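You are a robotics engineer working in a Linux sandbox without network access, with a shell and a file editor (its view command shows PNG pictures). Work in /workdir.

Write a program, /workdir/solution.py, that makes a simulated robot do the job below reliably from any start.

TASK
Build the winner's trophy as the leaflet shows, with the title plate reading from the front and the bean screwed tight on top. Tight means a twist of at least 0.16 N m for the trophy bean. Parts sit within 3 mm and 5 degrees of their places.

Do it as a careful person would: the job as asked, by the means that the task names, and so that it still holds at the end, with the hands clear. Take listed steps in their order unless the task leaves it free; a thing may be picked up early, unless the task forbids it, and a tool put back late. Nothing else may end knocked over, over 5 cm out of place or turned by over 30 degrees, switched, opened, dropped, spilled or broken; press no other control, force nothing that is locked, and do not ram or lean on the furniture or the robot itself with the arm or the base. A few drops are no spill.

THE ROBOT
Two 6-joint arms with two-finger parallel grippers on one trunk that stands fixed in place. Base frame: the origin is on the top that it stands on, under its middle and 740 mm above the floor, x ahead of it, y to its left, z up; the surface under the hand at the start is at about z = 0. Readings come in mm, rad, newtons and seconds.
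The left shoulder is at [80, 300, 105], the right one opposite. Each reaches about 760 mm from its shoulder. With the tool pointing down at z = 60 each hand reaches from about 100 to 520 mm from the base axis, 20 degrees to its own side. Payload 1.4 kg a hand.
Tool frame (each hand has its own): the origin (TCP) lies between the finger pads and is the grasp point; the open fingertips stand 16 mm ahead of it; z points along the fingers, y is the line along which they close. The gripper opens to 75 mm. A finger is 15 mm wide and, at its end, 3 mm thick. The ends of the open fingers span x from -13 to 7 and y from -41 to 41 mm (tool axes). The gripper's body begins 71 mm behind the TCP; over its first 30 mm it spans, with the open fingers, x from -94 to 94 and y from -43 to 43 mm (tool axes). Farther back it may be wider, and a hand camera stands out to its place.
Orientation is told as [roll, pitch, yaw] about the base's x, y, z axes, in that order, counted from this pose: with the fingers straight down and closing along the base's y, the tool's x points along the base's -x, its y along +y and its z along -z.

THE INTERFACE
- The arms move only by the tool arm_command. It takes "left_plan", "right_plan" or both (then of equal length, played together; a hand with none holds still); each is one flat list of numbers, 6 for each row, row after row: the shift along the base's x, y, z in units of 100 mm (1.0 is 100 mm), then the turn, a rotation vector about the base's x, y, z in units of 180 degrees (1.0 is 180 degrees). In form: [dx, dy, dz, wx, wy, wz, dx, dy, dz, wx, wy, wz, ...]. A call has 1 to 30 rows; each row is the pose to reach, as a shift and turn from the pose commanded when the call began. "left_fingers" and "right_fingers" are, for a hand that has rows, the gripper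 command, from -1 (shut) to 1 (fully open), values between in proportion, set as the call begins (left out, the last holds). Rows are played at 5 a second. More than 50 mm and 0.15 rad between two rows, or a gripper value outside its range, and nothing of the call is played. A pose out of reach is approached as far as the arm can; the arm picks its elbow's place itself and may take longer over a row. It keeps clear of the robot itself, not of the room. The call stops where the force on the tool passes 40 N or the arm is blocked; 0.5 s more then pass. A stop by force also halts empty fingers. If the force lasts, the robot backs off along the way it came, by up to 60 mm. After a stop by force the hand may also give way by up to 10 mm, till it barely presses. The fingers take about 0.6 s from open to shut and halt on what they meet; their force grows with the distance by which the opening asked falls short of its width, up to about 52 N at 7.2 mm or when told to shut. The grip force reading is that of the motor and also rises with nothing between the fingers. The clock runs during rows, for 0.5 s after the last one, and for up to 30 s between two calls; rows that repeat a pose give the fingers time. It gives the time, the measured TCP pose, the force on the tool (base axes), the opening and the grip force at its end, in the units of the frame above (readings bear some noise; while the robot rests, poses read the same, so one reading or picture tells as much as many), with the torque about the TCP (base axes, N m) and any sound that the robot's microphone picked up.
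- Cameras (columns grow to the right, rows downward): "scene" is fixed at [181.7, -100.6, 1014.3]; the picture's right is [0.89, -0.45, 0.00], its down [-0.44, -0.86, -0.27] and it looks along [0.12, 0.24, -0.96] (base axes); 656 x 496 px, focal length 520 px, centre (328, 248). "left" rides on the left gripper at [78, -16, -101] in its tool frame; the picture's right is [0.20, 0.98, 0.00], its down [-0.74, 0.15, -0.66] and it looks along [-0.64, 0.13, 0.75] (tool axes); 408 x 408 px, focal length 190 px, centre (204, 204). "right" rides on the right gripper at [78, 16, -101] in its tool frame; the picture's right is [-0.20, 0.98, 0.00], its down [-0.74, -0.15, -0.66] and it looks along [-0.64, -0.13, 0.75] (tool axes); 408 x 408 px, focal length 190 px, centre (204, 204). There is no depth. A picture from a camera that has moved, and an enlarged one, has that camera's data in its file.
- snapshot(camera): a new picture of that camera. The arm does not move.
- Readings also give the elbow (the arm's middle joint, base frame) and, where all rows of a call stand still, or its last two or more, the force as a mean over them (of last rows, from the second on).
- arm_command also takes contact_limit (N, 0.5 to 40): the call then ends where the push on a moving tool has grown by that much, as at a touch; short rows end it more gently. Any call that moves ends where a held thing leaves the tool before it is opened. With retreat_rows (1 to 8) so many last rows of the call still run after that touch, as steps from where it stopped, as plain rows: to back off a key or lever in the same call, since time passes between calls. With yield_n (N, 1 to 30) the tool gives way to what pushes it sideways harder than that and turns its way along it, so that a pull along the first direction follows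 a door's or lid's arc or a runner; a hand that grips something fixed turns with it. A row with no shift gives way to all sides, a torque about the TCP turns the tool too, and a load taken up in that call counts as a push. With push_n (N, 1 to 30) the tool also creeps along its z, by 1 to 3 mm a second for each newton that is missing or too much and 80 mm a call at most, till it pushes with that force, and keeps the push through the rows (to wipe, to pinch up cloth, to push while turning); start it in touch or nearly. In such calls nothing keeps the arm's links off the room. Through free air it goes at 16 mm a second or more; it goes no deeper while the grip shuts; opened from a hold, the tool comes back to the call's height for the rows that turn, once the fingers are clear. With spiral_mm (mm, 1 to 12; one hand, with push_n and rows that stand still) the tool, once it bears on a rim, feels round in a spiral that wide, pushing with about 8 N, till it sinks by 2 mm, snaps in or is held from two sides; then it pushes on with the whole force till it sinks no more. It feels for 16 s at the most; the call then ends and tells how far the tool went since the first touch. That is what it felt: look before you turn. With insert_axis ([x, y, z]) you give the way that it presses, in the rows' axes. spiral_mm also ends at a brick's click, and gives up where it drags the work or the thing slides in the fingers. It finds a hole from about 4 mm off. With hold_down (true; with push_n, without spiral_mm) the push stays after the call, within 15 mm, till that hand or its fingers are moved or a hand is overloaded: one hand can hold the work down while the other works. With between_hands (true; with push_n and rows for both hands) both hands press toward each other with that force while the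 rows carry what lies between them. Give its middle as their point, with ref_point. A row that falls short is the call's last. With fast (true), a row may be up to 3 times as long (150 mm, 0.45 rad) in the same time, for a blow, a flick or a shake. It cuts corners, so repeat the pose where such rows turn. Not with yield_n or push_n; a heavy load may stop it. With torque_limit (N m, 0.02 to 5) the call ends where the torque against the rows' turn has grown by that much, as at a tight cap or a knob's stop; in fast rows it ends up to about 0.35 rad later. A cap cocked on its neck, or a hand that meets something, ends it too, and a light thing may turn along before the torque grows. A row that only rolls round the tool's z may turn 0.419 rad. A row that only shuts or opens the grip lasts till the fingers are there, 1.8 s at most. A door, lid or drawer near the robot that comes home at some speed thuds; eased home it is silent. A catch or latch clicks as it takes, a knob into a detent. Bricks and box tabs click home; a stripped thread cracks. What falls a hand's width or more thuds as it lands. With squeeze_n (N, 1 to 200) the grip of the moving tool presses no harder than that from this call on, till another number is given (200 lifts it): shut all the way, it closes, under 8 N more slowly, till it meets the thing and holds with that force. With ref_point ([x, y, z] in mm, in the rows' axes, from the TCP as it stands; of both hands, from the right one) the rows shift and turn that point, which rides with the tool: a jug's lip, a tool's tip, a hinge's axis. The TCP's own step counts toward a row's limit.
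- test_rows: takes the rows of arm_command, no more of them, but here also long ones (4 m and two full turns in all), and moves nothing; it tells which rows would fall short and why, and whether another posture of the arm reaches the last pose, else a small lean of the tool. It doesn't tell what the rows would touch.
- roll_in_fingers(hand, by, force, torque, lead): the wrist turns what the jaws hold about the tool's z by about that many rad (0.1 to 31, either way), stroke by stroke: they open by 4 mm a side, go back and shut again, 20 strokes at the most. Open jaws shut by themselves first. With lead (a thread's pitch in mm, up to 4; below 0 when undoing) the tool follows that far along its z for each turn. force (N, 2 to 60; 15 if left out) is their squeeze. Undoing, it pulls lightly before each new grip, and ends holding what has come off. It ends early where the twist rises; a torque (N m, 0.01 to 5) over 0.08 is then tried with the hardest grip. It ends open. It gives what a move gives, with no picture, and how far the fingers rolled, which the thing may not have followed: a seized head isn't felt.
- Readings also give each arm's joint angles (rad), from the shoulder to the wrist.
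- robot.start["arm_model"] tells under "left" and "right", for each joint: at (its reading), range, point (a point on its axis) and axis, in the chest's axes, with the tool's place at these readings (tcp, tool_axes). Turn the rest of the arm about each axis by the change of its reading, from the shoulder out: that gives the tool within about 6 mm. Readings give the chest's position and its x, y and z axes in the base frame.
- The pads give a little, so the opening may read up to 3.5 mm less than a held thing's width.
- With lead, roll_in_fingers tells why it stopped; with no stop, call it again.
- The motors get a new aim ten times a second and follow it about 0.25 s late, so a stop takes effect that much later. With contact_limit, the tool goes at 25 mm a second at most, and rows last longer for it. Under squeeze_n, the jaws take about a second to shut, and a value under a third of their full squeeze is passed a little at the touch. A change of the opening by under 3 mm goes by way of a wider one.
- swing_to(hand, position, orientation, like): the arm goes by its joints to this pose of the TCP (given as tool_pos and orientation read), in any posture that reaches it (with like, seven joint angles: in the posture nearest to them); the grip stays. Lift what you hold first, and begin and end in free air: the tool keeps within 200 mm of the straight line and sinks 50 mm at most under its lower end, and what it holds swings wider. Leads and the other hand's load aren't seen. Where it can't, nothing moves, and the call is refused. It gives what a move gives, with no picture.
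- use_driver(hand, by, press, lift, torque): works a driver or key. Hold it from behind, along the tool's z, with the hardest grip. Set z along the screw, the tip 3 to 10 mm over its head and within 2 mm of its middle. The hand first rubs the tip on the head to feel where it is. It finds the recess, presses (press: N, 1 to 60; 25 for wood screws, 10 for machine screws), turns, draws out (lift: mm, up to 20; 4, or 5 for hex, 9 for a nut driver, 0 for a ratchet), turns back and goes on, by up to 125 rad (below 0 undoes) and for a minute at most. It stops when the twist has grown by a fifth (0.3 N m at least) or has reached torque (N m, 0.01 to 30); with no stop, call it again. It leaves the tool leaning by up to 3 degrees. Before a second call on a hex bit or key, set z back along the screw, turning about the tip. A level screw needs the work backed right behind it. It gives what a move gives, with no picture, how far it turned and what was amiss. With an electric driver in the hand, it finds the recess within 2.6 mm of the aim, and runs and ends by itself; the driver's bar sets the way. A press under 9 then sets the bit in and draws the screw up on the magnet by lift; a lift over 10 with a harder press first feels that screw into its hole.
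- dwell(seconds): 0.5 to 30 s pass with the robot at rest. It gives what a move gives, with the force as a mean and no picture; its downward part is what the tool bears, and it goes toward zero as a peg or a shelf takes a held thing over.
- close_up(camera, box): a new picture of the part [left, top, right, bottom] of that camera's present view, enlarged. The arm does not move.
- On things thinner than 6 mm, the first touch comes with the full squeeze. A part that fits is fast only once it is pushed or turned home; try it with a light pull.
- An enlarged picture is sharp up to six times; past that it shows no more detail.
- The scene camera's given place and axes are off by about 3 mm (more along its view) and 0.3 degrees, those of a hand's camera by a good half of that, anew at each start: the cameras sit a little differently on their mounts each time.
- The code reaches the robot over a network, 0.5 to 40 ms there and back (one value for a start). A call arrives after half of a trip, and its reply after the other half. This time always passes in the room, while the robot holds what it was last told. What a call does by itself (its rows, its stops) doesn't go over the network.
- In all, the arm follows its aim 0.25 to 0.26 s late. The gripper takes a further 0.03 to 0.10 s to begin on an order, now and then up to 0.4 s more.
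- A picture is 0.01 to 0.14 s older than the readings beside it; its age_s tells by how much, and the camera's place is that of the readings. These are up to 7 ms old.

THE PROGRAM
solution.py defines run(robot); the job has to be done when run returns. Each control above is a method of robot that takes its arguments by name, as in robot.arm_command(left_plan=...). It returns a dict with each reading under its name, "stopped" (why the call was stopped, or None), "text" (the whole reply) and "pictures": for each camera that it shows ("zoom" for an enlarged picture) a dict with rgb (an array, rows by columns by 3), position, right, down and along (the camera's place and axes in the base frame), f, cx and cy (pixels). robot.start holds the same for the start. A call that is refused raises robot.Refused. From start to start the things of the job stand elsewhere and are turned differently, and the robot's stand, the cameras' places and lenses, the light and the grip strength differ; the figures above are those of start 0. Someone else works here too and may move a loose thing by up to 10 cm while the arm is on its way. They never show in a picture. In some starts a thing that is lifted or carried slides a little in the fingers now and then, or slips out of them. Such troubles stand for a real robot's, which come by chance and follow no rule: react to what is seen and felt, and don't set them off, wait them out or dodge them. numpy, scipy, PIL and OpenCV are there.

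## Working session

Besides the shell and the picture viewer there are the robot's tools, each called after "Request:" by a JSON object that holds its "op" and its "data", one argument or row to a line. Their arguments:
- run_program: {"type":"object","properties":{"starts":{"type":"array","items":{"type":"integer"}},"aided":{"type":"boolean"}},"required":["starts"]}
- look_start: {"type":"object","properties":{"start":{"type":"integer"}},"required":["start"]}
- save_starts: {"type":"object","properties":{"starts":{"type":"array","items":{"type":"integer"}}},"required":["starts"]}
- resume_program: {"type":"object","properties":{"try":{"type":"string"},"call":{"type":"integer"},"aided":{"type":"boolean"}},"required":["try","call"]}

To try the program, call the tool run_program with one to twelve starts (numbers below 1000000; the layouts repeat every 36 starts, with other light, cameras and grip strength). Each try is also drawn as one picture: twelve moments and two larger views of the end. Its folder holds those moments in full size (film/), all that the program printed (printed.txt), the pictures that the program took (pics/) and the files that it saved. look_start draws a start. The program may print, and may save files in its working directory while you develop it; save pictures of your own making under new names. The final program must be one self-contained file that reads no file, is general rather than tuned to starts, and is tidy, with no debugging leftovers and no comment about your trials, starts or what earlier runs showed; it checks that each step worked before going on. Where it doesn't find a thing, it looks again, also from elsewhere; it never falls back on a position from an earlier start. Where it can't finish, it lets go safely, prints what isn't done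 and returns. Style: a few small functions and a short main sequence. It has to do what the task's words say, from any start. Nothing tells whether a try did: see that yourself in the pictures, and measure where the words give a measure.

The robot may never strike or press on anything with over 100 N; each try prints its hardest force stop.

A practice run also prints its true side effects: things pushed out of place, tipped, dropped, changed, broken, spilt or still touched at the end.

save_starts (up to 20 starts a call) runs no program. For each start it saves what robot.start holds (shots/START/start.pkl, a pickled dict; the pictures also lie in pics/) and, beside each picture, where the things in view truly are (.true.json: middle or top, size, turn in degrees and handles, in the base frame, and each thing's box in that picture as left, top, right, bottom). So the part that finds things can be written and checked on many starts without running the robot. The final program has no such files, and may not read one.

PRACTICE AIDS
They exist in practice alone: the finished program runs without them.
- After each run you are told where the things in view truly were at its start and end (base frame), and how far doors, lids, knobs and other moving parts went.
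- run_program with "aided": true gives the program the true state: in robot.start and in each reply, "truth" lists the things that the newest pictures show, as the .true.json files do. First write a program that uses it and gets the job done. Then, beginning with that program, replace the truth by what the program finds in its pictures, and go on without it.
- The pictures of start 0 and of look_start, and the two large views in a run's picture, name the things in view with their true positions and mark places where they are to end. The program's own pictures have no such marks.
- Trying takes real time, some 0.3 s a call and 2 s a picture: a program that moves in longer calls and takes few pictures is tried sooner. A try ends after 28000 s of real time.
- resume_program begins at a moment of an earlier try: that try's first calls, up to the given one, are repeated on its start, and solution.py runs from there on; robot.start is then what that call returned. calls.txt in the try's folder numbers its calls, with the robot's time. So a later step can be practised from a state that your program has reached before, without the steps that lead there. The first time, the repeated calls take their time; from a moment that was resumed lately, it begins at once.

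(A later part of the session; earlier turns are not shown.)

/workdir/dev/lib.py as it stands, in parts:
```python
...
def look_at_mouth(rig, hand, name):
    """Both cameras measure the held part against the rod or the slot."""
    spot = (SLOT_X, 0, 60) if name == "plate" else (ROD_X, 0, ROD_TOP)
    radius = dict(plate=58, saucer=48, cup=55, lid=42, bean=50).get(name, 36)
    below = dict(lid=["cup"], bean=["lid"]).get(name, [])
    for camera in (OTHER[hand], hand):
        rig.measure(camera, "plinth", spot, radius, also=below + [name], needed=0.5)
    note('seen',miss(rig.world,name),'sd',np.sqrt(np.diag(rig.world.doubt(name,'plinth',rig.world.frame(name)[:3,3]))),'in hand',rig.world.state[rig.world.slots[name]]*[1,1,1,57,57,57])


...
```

```bash
cd /workdir; sed -n '/SAVED beanon/,$p' runs/027_start7/notes.txt | grep -v "   fit" | sed -e "s/'bean', //; s/'plinth', //" | cut -c1-250 | grep -v -E "^(left|right|chest|time)"
```

```text
[278] SAVED beanon 406.4
[278] left -112.01760350408085 4.991014878870991
[286] closed bean 20.3 [ 0.36  0.61 -0.63] [ 0.02 -0.32 -0.17] [-0.5   4.53 -3.49]
[287] stroke 0 False 429.3 [ 0.52  0.47 -5.35] [-4.8  1.3  0.3] [ 0.05 -0.02 -0.03] [-0.04 -0.05  0.05] [([302.0, 0.0, 234.0], 71.0, 0), ([290.0, 0.0, 105.0], -90.0, 0), 65.0, -90.0]
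[289] opened [([302.0, 0.0, 234.0], 71.0, 0), ([290.0, 0.0, 105.0], -90.0, 0), 65.0, -90.0]
[291] seen [-0.12  0.06 -5.42] 68.4497673723637 [([302.0, 0.0, 234.0], 71.0, 0), ([290.0, 0.0, 105.0], -90.0, 0), 65.0, -90.0]
[292] closed bean 27.5 [ 0.44 -0.38 -0.91] [ 0.3  -0.15  0.64] [-0.1   3.4  -2.24]
[293] stroke 1 False 444.8 [ 0.77  1.51 -5.27] [-8.3  3.8 -2. ] [ 0.11  0.11 -0.01] [-0.09 -0.23  0.11] [([302.0, 0.0, 234.0], -46.0, 0), ([290.0, 0.0, 105.0], -90.0, 0), 65.0, -90.0]
[295] opened [([302.0, 0.0, 234.0], -46.0, 0), ([290.0, 0.0, 105.0], -90.0, 0), 65.0, -90.0]
[297] closed bean 26.6 [ 0.24 -0.52 -0.2 ] [ 0.14 -0.85 -0.02] [-0.62  4.2  -1.49]
[298] stroke 2 False 459.9 [ 0.35  1.16 -5.97] [-4.9  1.2 -1. ] [-0.04 -0.03  0.01] [ 0.08 -0.2   0.1 ] [([302.0, 0.0, 233.0], -161.0, 0), ([290.0, 0.0, 105.0], -90.0, 0), 65.0, -90.0]
[300] opened [([302.0, 0.0, 233.0], -161.0, 0), ([290.0, 0.0, 105.0], -90.0, 0), 65.0, -90.0]
[302] seen [ 0.01 -0.01 -6.56] -157.63842516192403 [([302.0, 0.0, 233.0], -161.0, 0), ([290.0, 0.0, 105.0], -90.0, 0), 65.0, -90.0]
[303] closed bean 21.4 [ 0.01 -0.09  0.87] [-0.38 -1.13 -0.3 ] [-1.05  4.22 -2.53]
[304] stroke 3 False 476.1 [ 0.51  0.23 -6.47] [-4.9  1.3  0.2] [-0.24 -0.11  0.02] [-0.02 -0.07  0.05] [([302.0, 0.0, 233.0], 81.0, 0), ([290.0, 0.0, 105.0], -90.0, 0), 65.0, -90.0]
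[306] opened [([302.0, 0.0, 233.0], 81.0, 0), ([290.0, 0.0, 105.0], -90.0, 0), 65.0, -90.0]
[308] closed bean 29.2 [ 0.66 -0.11 -0.26] [-0.08 -0.83 -0.03] [-0.48  2.53 -1.61]
[309] stroke 4 False 491.5 [ 0.03  0.69 -6.85] [-6.   1.6  0.6] [-0.08 -0.02  0.  ] [-0.07 -0.24  0.09] [([302.0, 0.0, 232.0], -37.0, 0), ([290.0, 0.0, 105.0], -90.0, 0), 65.0, -90.0]
[311] opened [([302.0, 0.0, 232.0], -37.0, 0), ([290.0, 0.0, 105.0], -90.0, 0), 65.0, -90.0]
[313] seen [ 0.   -0.   -6.85] -31.03811110097306 [([302.0, 0.0, 232.0], -37.0, 0), ([290.0, 0.0, 105.0], -90.0, 0), 65.0, -90.0]
[314] closed bean 25.6 [0.36 0.6  0.25] [ 0.03 -0.93 -0.19] [0.07 0.33 0.22]
[315] stroke 5 False 508.3 [ 0.8   1.99 -6.95] [-3.8  1.3  0.6] [ 0.1   0.08 -0.03] [ 0.05 -0.06  0.05] [([302.0, 0.0, 232.0], -139.0, 0), ([290.0, 0.0, 105.0], -90.0, 0), 65.0, -90.0]
[317] opened [([302.0, 0.0, 232.0], -139.0, 0), ([290.0, 0.0, 105.0], -90.0, 0), 65.0, -90.0]
[319] closed bean 22.1 [1.24 0.69 0.04] [-0.12 -0.81  0.23] [ 0.21 -0.05  1.06]
[320] stroke 6 False 523.8 [ 0.39  0.64 -8.18] [-5.6  2.   0.6] [-0.15 -0.06  0.03] [-0.14 -0.22  0.03] [([302.0, 0.0, 232.0], 95.0, 0), ([290.0, 0.0, 105.0], -90.0, 0), 65.0, -90.0]
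[322] opened [([302.0, 0.0, 232.0], 95.0, 0), ([290.0, 0.0, 105.0], -90.0, 0), 65.0, -90.0]
[324] seen [-0.12  0.06 -7.78] 96.20559102985447 [([302.0, 0.0, 232.0], 95.0, 0), ([290.0, 0.0, 105.0], -90.0, 0), 65.0, -90.0]
[325] closed bean 30.2 [-0.34 -0.1  -1.01] [ 0.09 -0.86 -0.1 ] [-0.1   0.39  0.31]
[326] stroke 7 False 539.7 [ 0.7   0.53 -7.34] [-4.7  1.1  0.8] [-0.02  0.02  0.01] [-0.01 -0.12  0.02] [([302.0, 0.0, 231.0], -21.0, 0), ([290.0, 0.0, 105.0], -90.0, 0), 65.0, -90.0]
[328] opened [([302.0, 0.0, 231.0], -21.0, 0), ([290.0, 0.0, 105.0], -90.0, 0), 65.0, -90.0]
[330] closed bean 22.1 [-0.41 -0.65 -0.52] [-0.07 -0.7   0.23] [-0.53  5.19 -3.24]
[331] stroke 8 False 554.9 [ 0.7   0.27 -6.43] [-6.5  0.9  1.2] [-0.21 -0.08 -0.11] [ 0.07 -0.21  0.13] [([302.0, 0.0, 231.0], -135.0, 0), ([290.0, 0.0, 105.0], -90.0, 0), 65.0, -90.0]
[333] opened [([302.0, 0.0, 231.0], -135.0, 0), ([290.0, 0.0, 105.0], -90.0, 0), 65.0, -90.0]
[335] seen [-0.03  0.05 -7.84] -137.07499354618412 [([302.0, 0.0, 231.0], -135.0, 0), ([290.0, 0.0, 105.0], -90.0, 0), 65.0, -90.0]
[336] closed bean 24.5 [ 1.19 -0.02  1.85] [ 0.08 -0.9  -0.04] [-0.85  2.05 -0.89]
[337] stroke 9 False 570.0 [ 0.46  1.21 -8.  ] [-7.   2.8  0.1] [ 0.   -0.05  0.05] [-0.15 -0.22  0.05] [([302.0, 0.0, 230.0], 98.0, 0), ([290.0, 0.0, 105.0], -90.0, 0), 65.0, -90.0]
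[339] opened [([302.0, 0.0, 230.0], 98.0, 0), ([290.0, 0.0, 105.0], -90.0, 0), 65.0, -90.0]
[341] closed bean 30.2 [0.41 0.75 0.1 ] [-0.16 -0.56 -0.16] [ 0.24  2.32 -0.67]
[342] stroke 10 False 585.1 [ 0.45  0.02 -8.47] [-5.2  1.1 -0.2] [-0.06  0.09 -0.05] [-0.01 -0.2   0.05] [([302.0, 0.0, 230.0], -19.0, 0), ([290.0, 0.0, 105.0], -90.0, 0), 65.0, -90.0]
[344] opened [([302.0, 0.0, 230.0], -19.0, 0), ([290.0, 0.0, 105.0], -90.0, 0), 65.0, -90.0]
[346] seen [-0.05  0.06 -9.17] -16.646648859571748 [([302.0, 0.0, 230.0], -19.0, 0), ([290.0, 0.0, 105.0], -90.0, 0), 65.0, -90.0]
[347] closed bean 22.1 [-0.21 -0.2  -0.58] [ 0.49 -0.69  0.5 ] [-0.24  4.33 -2.86]
[348] STOPPED stopped in row 15 (left hand): the torque grew by the amount asked; the commanded pose is now the measured one
[348] stroke 11 True 601.1 [ 1.13  1.84 -6.75] [ 3.2 -0.6  2.8] [ 0.05  0.16 -0.1 ] [ 0.09 -0.04 -0.06] [([302.0, 0.0, 230.0], -106.0, 0), ([290.0, 0.0, 105.0], -90.0, 0), 65.0, -90.0]
[348] time: 601.1
[350] opened [([302.0, 0.0, 230.0], -106.0, 0), ([290.0, 0.0, 105.0], -90.0, 0), 65.0, -90.0]
[352] seen [-0.   -0.   -6.75] -104.29422534612301 [([302.0, 0.0, 230.0], -106.0, 0), ([290.0, 0.0, 105.0], -90.0, 0), 65.0, -90.0]
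[353] closed bean 27.7 [ 0.13 -0.46 -1.47] [ 0.94 -0.6   0.2 ] [ 0.35 -0.15  0.39]
[354] STOPPED stopped in row 3 (left hand): the torque grew by the amount asked; the commanded pose is now the measured one
[354] tighten 0.15 True 610.4 -0.9088441884944405 [-0.4  5.3 -0.9] [0.02 0.05 0.09] [ 0.09 -0.07  0.01] [([302.0, 0.0, 230.0], -107.0, 0), ([290.0, 0.0, 105.0], -90.0, 0), 65.0, -90.0]
[356] opened [([302.0, 0.0, 230.0], -107.0, 0), ([290.0, 0.0, 105.0], -90.0, 0), 65.0, -90.0]
[358] closed bean 27.5 [ 0.02 -1.13 -0.2 ] [ 0.24 -0.64 -0.19] [0.18 1.5  0.21]
[359] STOPPED stopped in row 6 (left hand): the torque grew by the amount asked; the commanded pose is now the measured one
[359] tighten 0.25 True 618.2 -4.4392164883902145 [-0.2  3.5 -3.7] [-0.12  0.05  0.01] [0.12 0.   0.  ] [([302.0, 0.0, 230.0], -112.0, 0), ([290.0, 0.0, 105.0], -90.0, 0), 64.0, -90.0]
[361] opened [([302.0, 0.0, 230.0], -112.0, 0), ([290.0, 0.0, 105.0], -90.0, 0), 64.0, -90.0]
[363] closed bean 27.0 [ 0.61 -1.7  -1.74] [ 0.52 -0.35  0.02] [0.26 3.32 0.  ]
[364] STOPPED stopped in row 10 (left hand): the torque grew by the amount asked; the commanded pose is now the measured one
[364] tighten 0.35 True 627.4 -8.665646763618431 [-0.8  0.  -0.1] [-0.1   0.    0.03] [ 0.24 -0.01  0.11] [([302.0, 0.0, 230.0], -121.0, 0), ([290.0, 0.0, 105.0], -90.0, 0), 64.0, -90.0]
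[366] opened [([302.0, 0.0, 230.0], -121.0, 0), ([290.0, 0.0, 105.0], -90.0, 0), 64.0, -90.0]
[368] closed bean 26.5 [ 0.11 -0.57 -1.45] [-0.09 -0.5  -0.14] [ 0.43  6.52 -0.52]
[369] STOPPED stopped in row 26 (left hand): the torque grew by the amount asked; the commanded pose is now the measured one
[369] tighten 0.5 True 642.1 -24.580569871934504 [-0.6  1.7  0.5] [-0.25  0.03 -0.03] [ 0.1  -0.1  -0.01] [([302.0, 0.0, 230.0], -145.0, 0), ([290.0, 0.0, 105.0], -90.0, 0), 64.0, -91.0]
[371] opened [([302.0, 0.0, 230.0], -145.0, 0), ([290.0, 0.0, 105.0], -90.0, 0), 64.0, -91.0]
[373] closed bean 22.1 [ 0.28 -1.25 -1.74] [ 0.4  -0.14  0.4 ] [0.2  2.34 0.03]
[375] tighten 0.8 False 660.9 -31.0333624090087 [-1.8 -2.2  3.3] [-0.11  0.06  0.15] [-0.06 -0.01  0.72] [([302.0, 7.0, 230.0], -175.0, 0), ([291.0, 9.0, 105.0], -100.0, 0), 54.0, -101.0]
[377] opened [([302.0, 7.0, 230.0], -175.0, 0), ([291.0, 9.0, 105.0], -100.0, 0), 54.0, -101.0]
[379] closed bean 19.8 [ 0.34 -0.12  0.96] [-0.17 -0.54 -0.09] [-0.12  1.15  0.2 ]
[381] tighten 1.2 False 679.1 -29.78878536199283 [ 0.2 -2.   3. ] [-0.18 -0.02 -0.04] [-0.11  0.14  0.64] [([308.0, 9.0, 230.0], 176.0, 0), ([296.0, 13.0, 105.0], -105.0, 0), 48.0, -107.0]
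[383] opened [([308.0, 10.0, 230.0], 176.0, 0), ([296.0, 13.0, 105.0], -105.0, 0), 48.0, -107.0]
```

```bash
cd /workdir; wc -l src/* dev/*; cat src/a_geometry.py src/b_shapes.py
```

```text
   116 src/a_geometry.py
    32 src/b_shapes.py
    89 src/c_arms.py
   137 src/d_world.py
   174 src/e_outlines.py
   191 src/g_motion.py
    34 src/h_views.py
   132 src/i_plans.py
   227 src/j_steps.py
    17 dev/at.py
    62 dev/base.py
    21 dev/begin.py
     3 dev/build.sh
   465 dev/cal0.pkl
    27 dev/cal0.py
     9 dev/cal1.py
    27 dev/cal2.py
    37 dev/cal3.py
    27 dev/cal4.py
    71 dev/dry.py
     3 dev/dryall.sh
    24 dev/e1.py
    23 dev/e10.py
    19 dev/e2.py
    22 dev/e3.py
    20 dev/e4.py
    31 dev/e5.py
    22 dev/e6.py
    26 dev/e7.py
    20 dev/e8.py
    32 dev/e9.py
    51 dev/extract.py
    31 dev/fake.py
    15 dev/fing0.py
    64 dev/fing1.py
    60 dev/fit0.py
     5 dev/fr0.py
    14 dev/fr1.py
    15 dev/fr2.py
    55 dev/hooks.py
    13 dev/layouts.py
  1132 dev/lib.py
   100 dev/m1.py
     4 dev/m2.py
     4 dev/m3.py
    19 dev/models.py
     7 dev/mont.py
    13 dev/mv.py
    17 dev/ov.py
    16 dev/plan0.py
    29 dev/plinth0.py
    15 dev/plinth1.py
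    25 dev/prof.py
    26 dev/replay.py
    57 dev/shapefit.py
    39 dev/shapes0.py
     9 dev/shots.py
     1 dev/state.py
     3 dev/state.sh
     5 dev/sub.py
    37 dev/tune.py
    21 dev/util.py
    35 dev/zooms.py
  4077 total
"""Builds the winner's trophy: the plate into its slot, seven parts onto the rod, the bean on top.

One Kalman filter holds the places of all things together with the errors of the arms and
cameras. Outlines fitted to the pictures feed it, and every move is aimed through it.
Units are mm and rad, poses are 4 x 4 matrices.
"""
import itertools
from math import acos, asin, atan2, hypot, pi, radians

import cv2
import numpy as np
from numpy.linalg import inv, norm
from scipy.ndimage import gaussian_filter1d
from scipy.spatial import ConvexHull
from scipy.spatial.transform import Rotation

# ---------------------------------------------------------------- geometry

X, Y, Z = np.eye(3)


def pose(shift=(0, 0, 0), turn=(0, 0, 0)):
    result = np.eye(4)
    result[:3, :3] = cv2.Rodrigues(np.array(turn, float))[0]
    result[:3, 3] = shift
    return result


def turn_of(frame):
    return Rotation.from_matrix(frame[:3, :3]).as_rotvec()


def yaw_of(frame):
    return atan2(frame[1, 0], frame[0, 0])


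def wrap(angle):
    return (angle + pi) % (2 * pi) - pi


def carry(frame, points):
    return np.asarray(points) @ frame[:3, :3].T + frame[:3, 3]


def raised(frame, height):
    return pose(height * Z) @ frame


def adjoint(frame):
    """Maps a small shift and turn in this frame to the same motion in the base frame."""
    axes, (x, y, z) = frame[:3, :3], frame[:3, 3]
    result = np.kron(np.eye(2), axes)
    result[:3, 3:] = np.array([[0, -z, y], [z, 0, -x], [-y, x, 0]]) @ axes
    return result


def between(start, end, step=30.0, angle=0.1):
    """Poses along the straight way from start (left out) to end."""
    shift, turn = end[:3, 3] - start[:3, 3], turn_of(inv(start) @ end)
    count = int(max(norm(shift) / step, norm(turn) / angle)) + 1
    return [pose(shift * t) @ start @ pose(turn=turn * t) for t in np.arange(1, count + 1) / count]


class Solid:
    """A convex body: its corners, its faces and a ball around it."""

    def __init__(self, points):
        hull = ConvexHull(points)
        self.points = points[hull.vertices]
        self.faces = np.unique(hull.equations.round(5), axis=0)
        self.middle = (points.min(0) + points.max(0)) / 2
        self.radius = norm(points - self.middle, axis=1).max()

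    def heights(self, points):
        return points @ self.faces[:, :3].T + self.faces[:, 3]

    def blocks(self, eye, points, margin):
        """Which of the sight lines from the eye to the points pass through this body."""
        near, far = self.heights(eye) - margin, self.heights(points) - margin
        share = near / (near - far + 1e-9)
        enter = np.where(near > 0, np.where(far < 0, share, 2), 0).max(1)
        return enter < np.where((near <= 0) & (far > 0), share, 1).min(1)


def ring(radius, z, x=0.0, flat=1.0, count=48):
    angle = np.arange(count) * 2 * pi / count
    return np.c_[x + radius * np.cos(angle), flat * radius * np.sin(angle), np.full(count, z)]


def lathe(*profile, **options):
    return Solid(np.vstack([ring(radius, z, **options) for radius, z in profile]))


def corners(xs, ys, zs):
    return np.array(list(itertools.product(xs, ys, zs)), float)


def block(*spans):
    return Solid(corners(*spans))


def clearance(movers, fixed, enough=40.0):
    """A lower bound of the distance between two lists of (solid, frame), told up to `enough`."""
    if not movers or not fixed:
        return enough
    balls = [np.array([[*carry(f, s.middle), s.radius] for s, f in group]) for group in (movers, fixed)]
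    apart = norm(balls[0][:, None, :3] - balls[1][:, :3], axis=2) - balls[0][:, 3:] - balls[1][:, 3]
    for i, j in np.argwhere(apart < enough):
        (a, frame_a), (b, frame_b) = movers[i], fixed[j]
        relative = inv(frame_a) @ frame_b
        gap = b.heights(carry(inv(relative), a.points)).min(0).max()
        if gap < enough:
            enough = min(enough, max(gap, a.heights(carry(relative, b.points)).min(0).max()))
    return enough


# ---------------------------------------------------------------- the things

ROD_X, ROD_TOP, PLINTH_TOP, SLOT_X = 12.0, 211.5, 42.0, -50.0
ORDER = ["foot", "column", "collar", "stem", "saucer", "cup", "lid"]
HEIGHT = dict(foot=18, column=34, collar=12, stem=20, saucer=20, cup=38, lid=17, bean=58, plate=36)
BEAN = [(15.4 * np.cos(t), 34.4 + 23.6 * np.sin(t)) for t in np.linspace(-1.2, 1.5, 12)]
HANDLE = [((36.6 + (7 + 3.3 * np.cos(b)) * np.cos(a)), 3.3 * np.sin(b), 23.5 + (7 + 3.3 * np.cos(b)) * np.sin(a))
          for a in np.linspace(-pi / 2, pi / 2, 9) for b in np.linspace(-pi / 2, pi / 2, 5)]
SOLIDS = dict(
    plinth=[Solid(np.vstack([corners((-x, x), (-y, y), zs) for x, y, zs in
                             ((65, 57, (3, 41)), (64, 58, (3, 41)), (64, 57, (2, PLINTH_TOP)))])),
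            block((SLOT_X - 6, SLOT_X + 6), (-50, 50), (PLINTH_TOP, 51)),
            lathe((3.8, PLINTH_TOP), (3.8, 209.8), (2.9, ROD_TOP), x=ROD_X)],
    foot=[lathe((27.2, 0), (28, 0.6), (28, 9.7), (19.3, 14)), lathe((19.3, 14), (17, 18))],
    column=[lathe((14.5, 0), (16.5, 8.5), (17, 17), (16.5, 25.5), (14.5, 34))],
    collar=[lathe((18.5, 0), (21, 2), (21, 10), (18.5, 12))],
    stem=[lathe((12.4, 0), (13, 0.6), (13, 19.4), (12.4, 20))],
    saucer=[lathe((19, 0), (42, 9), (42, 12.2)), lathe((14, 12.2), (14, 19), (13.2, 20))],
    cup=[lathe((15.8, 0), (27, 13.2), (29.3, 37.3), (28.6, 38)), Solid(np.vstack([HANDLE, corners((27,), (-2.3, 2.3), (13.2, 33.8))]))],
    lid=[lathe((28, 0), (29, 1), (29, 4), (12, 7.2)), lathe((12, 7.2), (12, 15.7), (11, 17))],
    bean=[lathe((12, 0), (12, 3), (8.3, 13.2)), lathe(*BEAN, flat=0.77, count=32)],
    plate=[block((-1.5, 1.5), (-45, 45), (0, 36))],
    rest=[block((-22, 22), (-52, 52), (0, 8)), block((-5.7, 5.7), (-51, 51), (8, 17))],
    leaflet=[Solid(np.vstack([corners((-96, 96), (-210, 210), (0,)), corners((57,), (-210, 210), (265,))]))],
    stand=[lathe((52, 0), (52, 40), count=16), Solid(np.vstack([ring(36, 40, count=8), ring(30, 750, -300, count=8)]))])
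RIMS = dict(plinth=[corners((SLOT_X - 6, SLOT_X + 6), (-50, 50), (51,)), ring(2.9, ROD_TOP, ROD_X)],
            plate=[corners((-1.5, 1.5), ys, zs) for ys, zs in (((-45, 45), (36,)), ((45,), (0, 36)), ((-45,), (0, 36)))],
            rest=[corners((-22, 22), (-52, 52), (8,)), corners((-5.7, 5.7), (-51, 51), (17,))],
            foot=[ring(4.9, 18), ring(17, 18)],
            column=[ring(14.5, 34), ring(4.7, 34)], collar=[ring(21, 10), ring(5, 12)], stem=[ring(4.7, 20)],
            saucer=[ring(5, 20)], cup=[ring(28.6, 38), ring(26.8, 38)], lid=[ring(4.7, 17), ring(29, 4)])
```

```bash
cd /workdir; cat src/c_arms.py src/d_world.py src/e_outlines.py
```

```text
# ---------------------------------------------------------------- the arms

SIDE = dict(left=1, right=-1)
OTHER = dict(left="right", right="left")
DOWN = pose(turn=pi * Y)
AXES = (Z, Y, Y, Y, Z, X)
STEPS = [pose(), pose(20 * X), pose(264 * Z, -pi / 2 * Y), pose((245, 0, 60)), pose(74 * X), pose()]
FLANGE = pose(turn=pi / 2 * Y) @ pose((44, 0, 166.3))
LOW = np.array([-2.58, -1.536, 0.035, -1.536, -1.45, -2.06])
HIGH = np.array([2.58, 2.06, 3.054, 1.536, 1.45, 2.06])
FRICTION = np.array([3.3, 10, 7.5, 8, 8.5, 4.5]) / 1000  # how far a motor trails its command
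BACKLASH = np.array([3.2, 0.9, 0.3, 0.5, 1.4, 1.2]) / 1000  # how far a link trails its motor
# Spreads of an arm's errors: joint zeros, sag, place of its base, of its tool, and a passing remainder.
ARM_SPREAD = np.r_[[0.01] * 3, [0.035] * 3, [0.008] * 3, [6] * 3, 0.005, 0.012, 0.005, [1.5] * 3, [0.005] * 3,
                   [0.8] * 3, [0.003] * 3]
LINKS = [[lathe((48, -105), (48, 45), count=12)], [block((-38, 38), (-45, 45), (-35, 300))],
         [Solid(np.vstack([corners((-35, 60), (-45, 45), (-35, 95)), corners((280,), (-38, 38), (25, 95))]))],
         [block((-30, 108), (-36, 36), (-34, 85))], [], []]
PALM = [block((-96, 6), (-43, 43), (-97, -70)), lathe((34, -215), (34, -97), x=-44, count=12),
        block((-94, -70), (-15, 15), (-125, -95))]
TIP = [(16, -4.5, 4.5, 1.6), (15.2, -6, 6.3, 2.7), (-12, -28.7, 7, 6.9)]
ROOT = [(-12, -28.7, 7, 6.9), (-55, -60, 7, 25), (-70, -60, 7, 25)]
SPUR = [(-42, -50, 7, 8), (-56, -96, 7, 14), (-70, -96, 7, 14)]
CORNER = np.array([7.0, 0, 16.0])  # the lowest point of a tilted finger


def finger_piece(sections, side, pad=0.0):
    """From sections of (z, least x, greatest x, thickness)."""
    return Solid(np.vstack([corners(xs, (side * pad, side * (pad + thick)), (z,)) for z, *xs, thick in sections]))


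FINGERS = {side: [finger_piece(piece, side) for piece in (TIP, ROOT, SPUR)] for side in (1, -1)}
SOLIDS["fingertips"] = [finger_piece(TIP, side, 37.6) for side in (1, -1)]
LENSES = {hand: [block((68, 100), (-17 * side - 16, -17 * side + 16), (-124, -96)),
                 block((-15, 80), (-24, 24), (-128, -113))] for hand, side in SIDE.items()}


def chain(hand, joints, base=np.eye(4)):
    """The frames of the six links and of the tool."""
    frames = [pose((60, 300 * SIDE[hand], 105)) @ base]
    for step, axis, angle in zip(STEPS, AXES, joints):
        frames.append(frames[-1] @ step @ pose(turn=axis * angle))
    return frames[1:] + [frames[-1] @ FLANGE]


def joints_for(hand, tool):
    """The joint angles at which the readings give this tool pose, or None."""
    wrist = tool @ inv(FLANGE)
    x, y, z = wrist[:3, 3] - (60, 300 * SIDE[hand], 105)
    swing = atan2(y, x)
    axes = pose(turn=-swing * Z) @ wrist
    pitch = atan2(-axes[2, 0], axes[0, 0])
    out, up = hypot(x, y) - 20 - 74 * np.cos(pitch), z + 74 * np.sin(pitch)
    span, forearm = hypot(out, up), hypot(245, 60)
    if not 15 < span < 264 + forearm - 3:
        return None
    shoulder = atan2(out, up) - acos((264 ** 2 + span ** 2 - forearm ** 2) / (528 * span))
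    elbow = pi - acos((264 ** 2 + forearm ** 2 - span ** 2) / (528 * forearm)) + atan2(60, 245)
    return np.array([swing, shoulder, elbow, pitch - shoulder - elbow + pi / 2,
                     asin(np.clip(axes[1, 0], -1, 1)), atan2(-axes[1, 2], axes[1, 1])])


def true_chain(hand, joints, errors):
    """The chain with the arm's errors, and the load on the three joints that sag."""
    frames = chain(hand, joints)
    reach = [frame[:2, 3] @ frames[0][:2, 0] for frame in frames]
    load = [np.dot([0, 0, 1.4, 0.7, 0.7, 0.4, 0.3], np.subtract(reach, reach[1])) / 800,
            np.dot([0, 0, 0, 0.7, 0.7, 0.4, 0.3], np.subtract(reach, reach[2])) / 500,
            np.dot([0, 0, 0, 0, 0.5, 0.1, 0.3], np.subtract(reach, reach[3])) / 100]
    frames = chain(hand, joints + errors[:6] + np.r_[0, (0.006 + errors[6:9]) * load, 0, 0],
                   pose(errors[9:12], errors[12:15]))
    frames[6] = frames[6] @ pose(*(errors[15:21] + errors[21:]).reshape(2, 3))
    return frames, load


def hand_bodies(hand, tool, opening):
    fingers = [(piece, tool @ pose(side * opening / 2 * Y)) for side in FINGERS for piece in FINGERS[side]]
    return fingers + [(solid, tool) for solid in PALM + LENSES[hand]]


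def link_bodies(frames):
    return [(solid, frame) for solids, frame in zip(LINKS, frames) for solid in solids]


def pointing(heading, tilt):
    """The tool closing level, with its fingers tilted from straight down toward the heading."""
    return pose(turn=heading * Z) @ pose(turn=-tilt * Y) @ DOWN


# ---------------------------------------------------------------- what is known of the world

def spread(shift, turn):
    """Six standard deviations from mm and degrees, each one number or three."""
    return np.r_[np.ones(3) * shift, np.radians(np.ones(3) * turn)]


def tool_reading(reply, hand):
    frame = pose(reply[hand + "_tool_pos"], Rotation.from_euler("xyz", reply[hand + "_orientation"]).as_rotvec())
    return frame @ DOWN


def camera_reading(picture):
    frame = pose(picture["position"])
    frame[:3, :3] = Rotation.from_matrix(np.c_[picture["right"], picture["down"], picture["along"]]).as_matrix()
    return frame


class World:
    """A tree of frames (hands, cameras, things) whose errors one Kalman filter estimates."""

    def __init__(self, start):
        self.state, self.cov = np.zeros(0), np.zeros((0, 0))
        self.slots, self.tree, self.give = {}, {}, {}
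        self.motors, self.joints, self.opening = {}, {}, {}
        for hand in SIDE:
            self.renew(hand, ARM_SPREAD)
            mount = inv(tool_reading(start, hand)) @ camera_reading(start["pictures"][hand])
            self.put(hand + " camera", hand, mount, spread((1.1, 1.1, 1.8), 0.2))
        self.put("scene camera", None, camera_reading(start["pictures"]["scene"]), spread((3, 3, 8), 0.3))
        self.put("stand", None, pose(), spread(0, 0))
        self.read(start)

    def renew(self, name, deviations):
        """Forgets the estimate of a node's error."""
        if name not in self.slots:
            self.slots[name] = len(self.state) + np.arange(len(deviations))
            self.state, self.cov = np.pad(self.state, (0, len(deviations))), np.pad(self.cov, (0, len(deviations)))
        slots = self.slots[name]
        self.state[slots] = self.cov[slots] = self.cov[:, slots] = 0
        self.loosen(name, deviations)

    def loosen(self, name, deviations):
        """Adds doubt: one deviation for each error, or a matrix whose columns are ways to be off."""
        ways = np.diag(deviations) if deviations.ndim == 1 else deviations
        self.cov[np.ix_(self.slots[name], self.slots[name])] += ways @ ways.T

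    def put(self, name, parent, place, deviations):
        self.tree[name], self.give[name] = (parent, place), deviations
        self.renew(name, deviations)

    def follow(self, hand, motors):
        """Moves the links after the motors, through the backlash; the passing error fades on the way."""
        before = self.joints.get(hand, motors)
        self.motors[hand], self.joints[hand] = motors, np.clip(before, motors - BACKLASH, motors + BACKLASH)
        moved = norm(self.joints[hand] - before)
        slots, keep = self.slots[hand][21:], np.exp(-moved / 0.6 - min(0.05, 5 * moved))
        self.state[slots] *= keep
        self.cov[slots] *= keep
        self.cov[:, slots] *= keep
        self.cov[slots, slots] += (1 - keep ** 2) * ARM_SPREAD[21:] ** 2

    def read(self, reply):
        for hand, side in SIDE.items():
            swing, shoulder, _, elbow, pitch, sway, roll = reply[hand + "_joint angles"]
            self.follow(hand, np.array([-side * swing, shoulder, elbow, pitch, side * (sway - pi / 2), -side * roll]))
            self.opening[hand] = reply[hand + "_opening"]

    def links(self, hand, joints=None):
        return true_chain(hand, self.joints[hand] if joints is None else joints, self.state[self.slots[hand]])[0]

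    def frame(self, name):
        if name is None:
            return np.eye(4)
        if name in SIDE:
            return self.links(name)[6]
        parent, place = self.tree[name]
        return self.frame(parent) @ place @ pose(*self.state[self.slots[name]].reshape(2, 3))

    def jacobian(self, name):
        """How the frame moves with each error, as a motion in the base frame."""
        result = np.zeros((6, len(self.state)))
        if name in SIDE:
            frames, load = true_chain(name, self.joints[name], self.state[self.slots[name]])
            hinges = np.array([adjoint(frame)[:, 3:] @ axis for frame, axis in zip(frames, AXES)]).T
            base, tool = adjoint(pose(frames[0][:3, 3])), adjoint(frames[6])
            result[:, self.slots[name]] = np.hstack([hinges, hinges[:, 1:4] * load, base, tool, tool])
        elif name is not None:
            result = self.jacobian(self.tree[name][0])
            result[:, self.slots[name]] = adjoint(self.frame(name))
        return result

    def doubt(self, name, other, point):
        """The covariance of a point of one frame as seen from another."""
        motion = adjoint(pose(-point))[:3] @ (self.jacobian(name) - self.jacobian(other))
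        return motion @ self.cov @ motion.T

    def gain(self, motion, info, trust=1.0):
        cross = self.cov @ motion.T / trust
        return cross @ inv(np.eye(len(info)) + info @ motion @ cross)

    def learn(self, name, camera, motion, info, pull):
        """The Kalman update. A surprise is put down to the thing having shifted or to the arm's play."""
        hand = self.tree[camera][0]
        for share in 0.15 * 1.5 ** np.arange(8):
            if pull @ motion @ (self.gain(motion, info, 0.01) - self.gain(motion, info)) @ pull < 13:
                break
            self.loosen(name, share * self.give[name])
            if hand:
                self.loosen(hand, 2 * share * ARM_SPREAD * (np.arange(len(ARM_SPREAD)) >= 21))
        gain = self.gain(motion, info)
        self.state = self.state + gain @ pull
        cov = self.cov - gain @ info @ motion @ self.cov
        self.cov = (cov + cov.T) / 2

    def solve(self, hand, tool, margin=0.03):
        """The joint readings that truly bring the tool to this pose, or None."""
        aim = tool
        for _ in range(4):
            joints = joints_for(hand, aim)
            if joints is None:
                return None
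            aim = tool @ inv(self.links(hand, joints)[6]) @ aim
        return joints if (joints > LOW + margin).all() and (joints < HIGH - margin).all() else None

    def things(self, parent=...):
        return [name for name in SOLIDS if name in self.tree and parent in (..., self.tree[name][0])]

    def bodies(self, names):
        return [(solid, frame) for name in names for frame in [self.frame(name)] for solid in SOLIDS[name]]

    def arm_bodies(self, hand, joints=None):
        frames = self.links(hand, joints)
        return hand_bodies(hand, frames[6], self.opening[hand]) + link_bodies(frames)



# ---------------------------------------------------------------- fitting outlines

CHANNELS = np.array([[1 / 3, 1.0, -0.6], [1 / 3, 0, 1.2], [1 / 3, -1.0, -0.6]], np.float32)


class View:
    """One picture, good for as long as its camera has not moved."""

    def __init__(self, world, camera, picture):
        self.world, self.camera, self.rgb = world, camera + " camera", picture["rgb"]
        self.focal, self.centre = picture["f"], np.array([picture["cx"], picture["cy"]])
        self.size = np.array(self.rgb.shape[1::-1])
        self.colour = self.rgb.astype(np.float32) @ CHANNELS

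    def project(self, points):
        """Pixels and depths of points in the base frame."""
        local = carry(inv(self.world.frame(self.camera)), points)
        return local[..., :2] / np.maximum(local[..., 2:], 1) * self.focal + self.centre, local[..., 2]

    def within(self, pixels, border=3):
        return ((pixels > border) & (pixels < self.size - border)).all(-1)

    def slopes(self, points):
        """How the pixels change with the points: n x 2 x 3."""
        pixels, depth = self.project(points)
        axes = self.world.frame(self.camera)[:3, :3].T
        return (self.focal * axes[:2] - (pixels - self.centre)[..., None] * axes[2]) / depth[:, None, None]


def hidden(eye, points, bodies, margin):
    """Which points some body hides from the eye."""
    result = np.zeros(len(points), bool)
    rays = (points - eye) / norm(points - eye, axis=1, keepdims=True)
    for solid, frame in bodies:
        middle = carry(frame, solid.middle) - eye
        near = (norm(np.cross(rays, middle), axis=1) < solid.radius + abs(margin)) & ~result
        if near.any() and solid.heights(carry(inv(frame), eye)).max() > margin:
            result[near] = solid.blocks(carry(inv(frame), eye), carry(inv(frame), points[near]), margin)
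    return result


def border(view, points, step):
    """Points along the picture's outline of a convex shape, with their outward normals."""
    pixels, depth = view.project(points)
    if depth.min() < 10 or np.abs(pixels).max() > 2e4:
        return np.zeros((0, 3)), np.zeros((0, 2))
    a = cv2.convexHull(pixels.astype(np.float32), returnPoints=False).ravel()
    b = np.roll(a, -1)
    sides = pixels[b] - pixels[a]
    ends = np.r_[0, np.cumsum(norm(sides, axis=1))]
    marks = np.arange(step / 2, ends[-1], step)
    side = np.searchsorted(ends, marks) - 1
    length = np.diff(ends)[side, None]
    share = (marks - ends[side])[:, None] / length
    keep = view.within(pixels[a[side]] + share * sides[side])
    near, far = (1 - share) / depth[a[side], None], share / depth[b[side], None]
    spots = (near * points[a[side]] + far * points[b[side]]) / (near + far)
    return spots[keep], (sides[side, ::-1] * (1, -1) / length)[keep]


def outline(view, name, step=5):
    """The visible edges of a thing: points in its own frame, and their normals in the picture."""
    world = view.world
    frame, eye = world.frame(name), world.frame(view.camera)[:3, 3]
    own, found = world.bodies([name]), []
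    shapes = [(solid.points, [body for body in own if body[0] is not solid], 0.4) for solid, _ in own]
    for points, rest, margin in shapes + [(rim, own, -0.3) for rim in RIMS.get(name, [])]:
        spots, normals = border(view, carry(frame, points), step)
        found.append(np.c_[spots, normals][~hidden(eye, spots, rest, margin)])
    found = np.vstack(found)
    if name == "fingertips":
        found = found[carry(inv(frame), found[:, :3])[:, 2] > -3]
    else:
        found = found[~hidden(eye, found[:, :3], world.bodies(n for n in world.things() if n != name), 0.7)]
        found = found[~hidden(eye, found[:, :3], world.arm_bodies("left") + world.arm_bodies("right"), 1.2)]
    return carry(inv(frame), found[:, :3]), found[:, 3:]


def best_shift(view, pixels, normals, doubt):
    """The shift in the picture, within its doubt, that lays the outline on the strongest edges."""
    reach = np.minimum(3.5 * np.sqrt(np.diag(doubt)) + 4, 150)
    stride = max(1.0, reach.max() / 30)
    blurred = cv2.GaussianBlur(view.colour, (0, 0), 0.6 + 0.7 * stride)
    scale = stride / (blurred[..., :1] + 25) / 8
    across, along = (cv2.Sobel(blurred, -1, *order) * scale for order in ((1, 0), (0, 1)))
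    shifts = np.stack(np.meshgrid(*[np.arange(-r, r, stride) for r in reach]), -1).reshape(-1, 2)
    few = slice(None, None, len(pixels) // 150 + 1)
    spots = pixels[few] + shifts[:, None]
    u, v = np.clip(spots, 0, view.size - 1).astype(int).transpose(2, 0, 1)
    a, b, (nu, nv) = across[v, u], along[v, u], normals[few].T[..., None].astype(np.float32)
    edge = np.maximum(norm(a * nu + b * nv, axis=2) - norm(b * nu - a * nv, axis=2), 0) * view.within(spots)
    far = np.einsum("ni,ij,nj->n", shifts, inv(doubt + 4 * np.eye(2)), shifts)
    return shifts[np.argmax((edge / (edge + 0.04)).mean(1) - 0.006 * far)]


def nearest_edges(view, pixels, normals, width):
    """For each outline point the offset of the likeliest edge along its normal, and that edge's strength."""
    offsets = np.arange(-3 * width - 2, 3 * width + 2.1, 0.5)
    line = pixels[:, None] + offsets[:, None] * normals[:, None] - 0.5
    profile = sum(cv2.remap(view.colour, (line + k * normals[:, None, ::-1] * (1, -1)).astype(np.float32), None,
                            cv2.INTER_LINEAR, borderMode=cv2.BORDER_REPLICATE) for k in range(-2, 3)) / 5
    slope = norm(gaussian_filter1d(profile, 2.2, axis=1, order=1, mode="nearest"), axis=2)
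    slope *= 2 / (profile[..., 0].mean(1, keepdims=True) + 25)
    before, here, after = slope[:, :-2], slope[:, 1:-1], slope[:, 2:]
    strength = here ** 2 / (here ** 2 + 0.025 ** 2) * ((here >= before) & (here > after))
    choice = (strength * here ** 0.3 * np.exp(-offsets[1:-1] ** 2 / (2 * width ** 2))).argmax(1)
    before, here, after, strength = (a[np.arange(len(pixels)), choice] for a in (before, here, after, strength))
    return offsets[choice + 1] + np.clip((before - after) / (before - 2 * here + after - 1e-9), -1, 1) / 4, strength


def agreement(normals, good):
    """The share of an outline that lies on edges, in the direction in which it is worst."""
    weights = (normals @ np.linalg.eigh(normals.T @ normals)[1]) ** 2
    return ((good @ weights + 4 * good.mean()) / (weights.sum(0) + 4)).min()


def pixel_rows(view, points, normals, middle):
    """How far outline points move along their normals for a small shift and turn about the middle."""
    pull = np.einsum("ni,nij->nj", normals, view.slopes(points))
    return np.c_[pull, np.cross(points - middle, pull)]


def fit(view, name, needed=0.6):
    """Lays a thing's outline on the picture and, if it sits well, lets the filter learn from that.

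    Gives the share of the outline that lies on edges, or None if too little of it is in sight.
    """
    world = view.world
    spots, normals = outline(view, name)
    if len(spots) < 12:
        return None
    points = carry(world.frame(name), spots)
    middle = points.mean(0)
    slope, ray = view.slopes(middle[None])[0], middle - world.frame(view.camera)[:3, 3]
    per_mm = norm(slope[0])
    doubt = slope @ world.doubt(name, view.camera, middle) @ slope.T + per_mm ** 2 * np.eye(2)
    shift = best_shift(view, view.project(points)[0], normals, 2 * doubt)
    warp = pixel_rows(view, points, normals, middle)
    warp -= normals @ np.linalg.lstsq(normals, warp)[0]
    # Each picture has errors of its own, most of all in the distance that it tells by size.
    noise = np.r_[spread(hypot(0.15, 0.3 / per_mm), 0.2), hypot(0.25, 0.08 * per_mm) / np.std(warp[:, :3] @ ray)]
    world.renew("picture", noise)
    prior, finest, width = world.state.copy(), 1.5 * max(1, per_mm / 4), 0
    for count in itertools.count():
        if count % 3 == 1:
            spots, normals = outline(view, name)
            if len(spots) < 12:
                world.state = prior
                return None
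        motion = adjoint(pose(-middle)) @ (world.jacobian(name) - world.jacobian(view.camera))
        if count == 0:
            doubt = np.sqrt(((warp @ motion @ world.cov) * (warp @ motion)).sum(1).max())
            width = np.clip(3 * doubt, 3 * finest, 10 * finest)
        own = world.slots["picture"]
        motion[:, own] = np.c_[np.eye(6), np.r_[ray, 0, 0, 0]]
        points = carry(world.frame(name), spots)
        rows = pixel_rows(view, points, normals, middle)
        lead = shift * (count == 0) + normals * (rows @ motion[:, own] @ world.state[own])[:, None]
        offset, strength = nearest_edges(view, view.project(points)[0] + lead, normals, width)
        weight = strength / (1 + (offset / (0.8 * width)) ** 2) ** 2
        weight *= min(1, 20 / (weight.sum() + 1e-9)) / (0.35 * min(width, 3 * finest)) ** 2
        miss = offset + normals @ shift * (count == 0) + rows @ (motion @ (world.state - prior))
        evidence = motion, rows.T @ (rows * weight[:, None]), rows.T @ (weight * miss)
        world.state = prior + world.gain(*evidence[:2], trust=0.15) @ evidence[2]
        if width == finest:
            break
        width = max(0.85 * width, finest)
    world.state, share = prior, agreement(normals, (np.abs(offset) < 0.8 * width) & (strength > 0.4))
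    if share >= needed:
        world.loosen("picture", 8 * (1 - share) * noise)
        world.learn(name, view.camera, *evidence)
    return share
```

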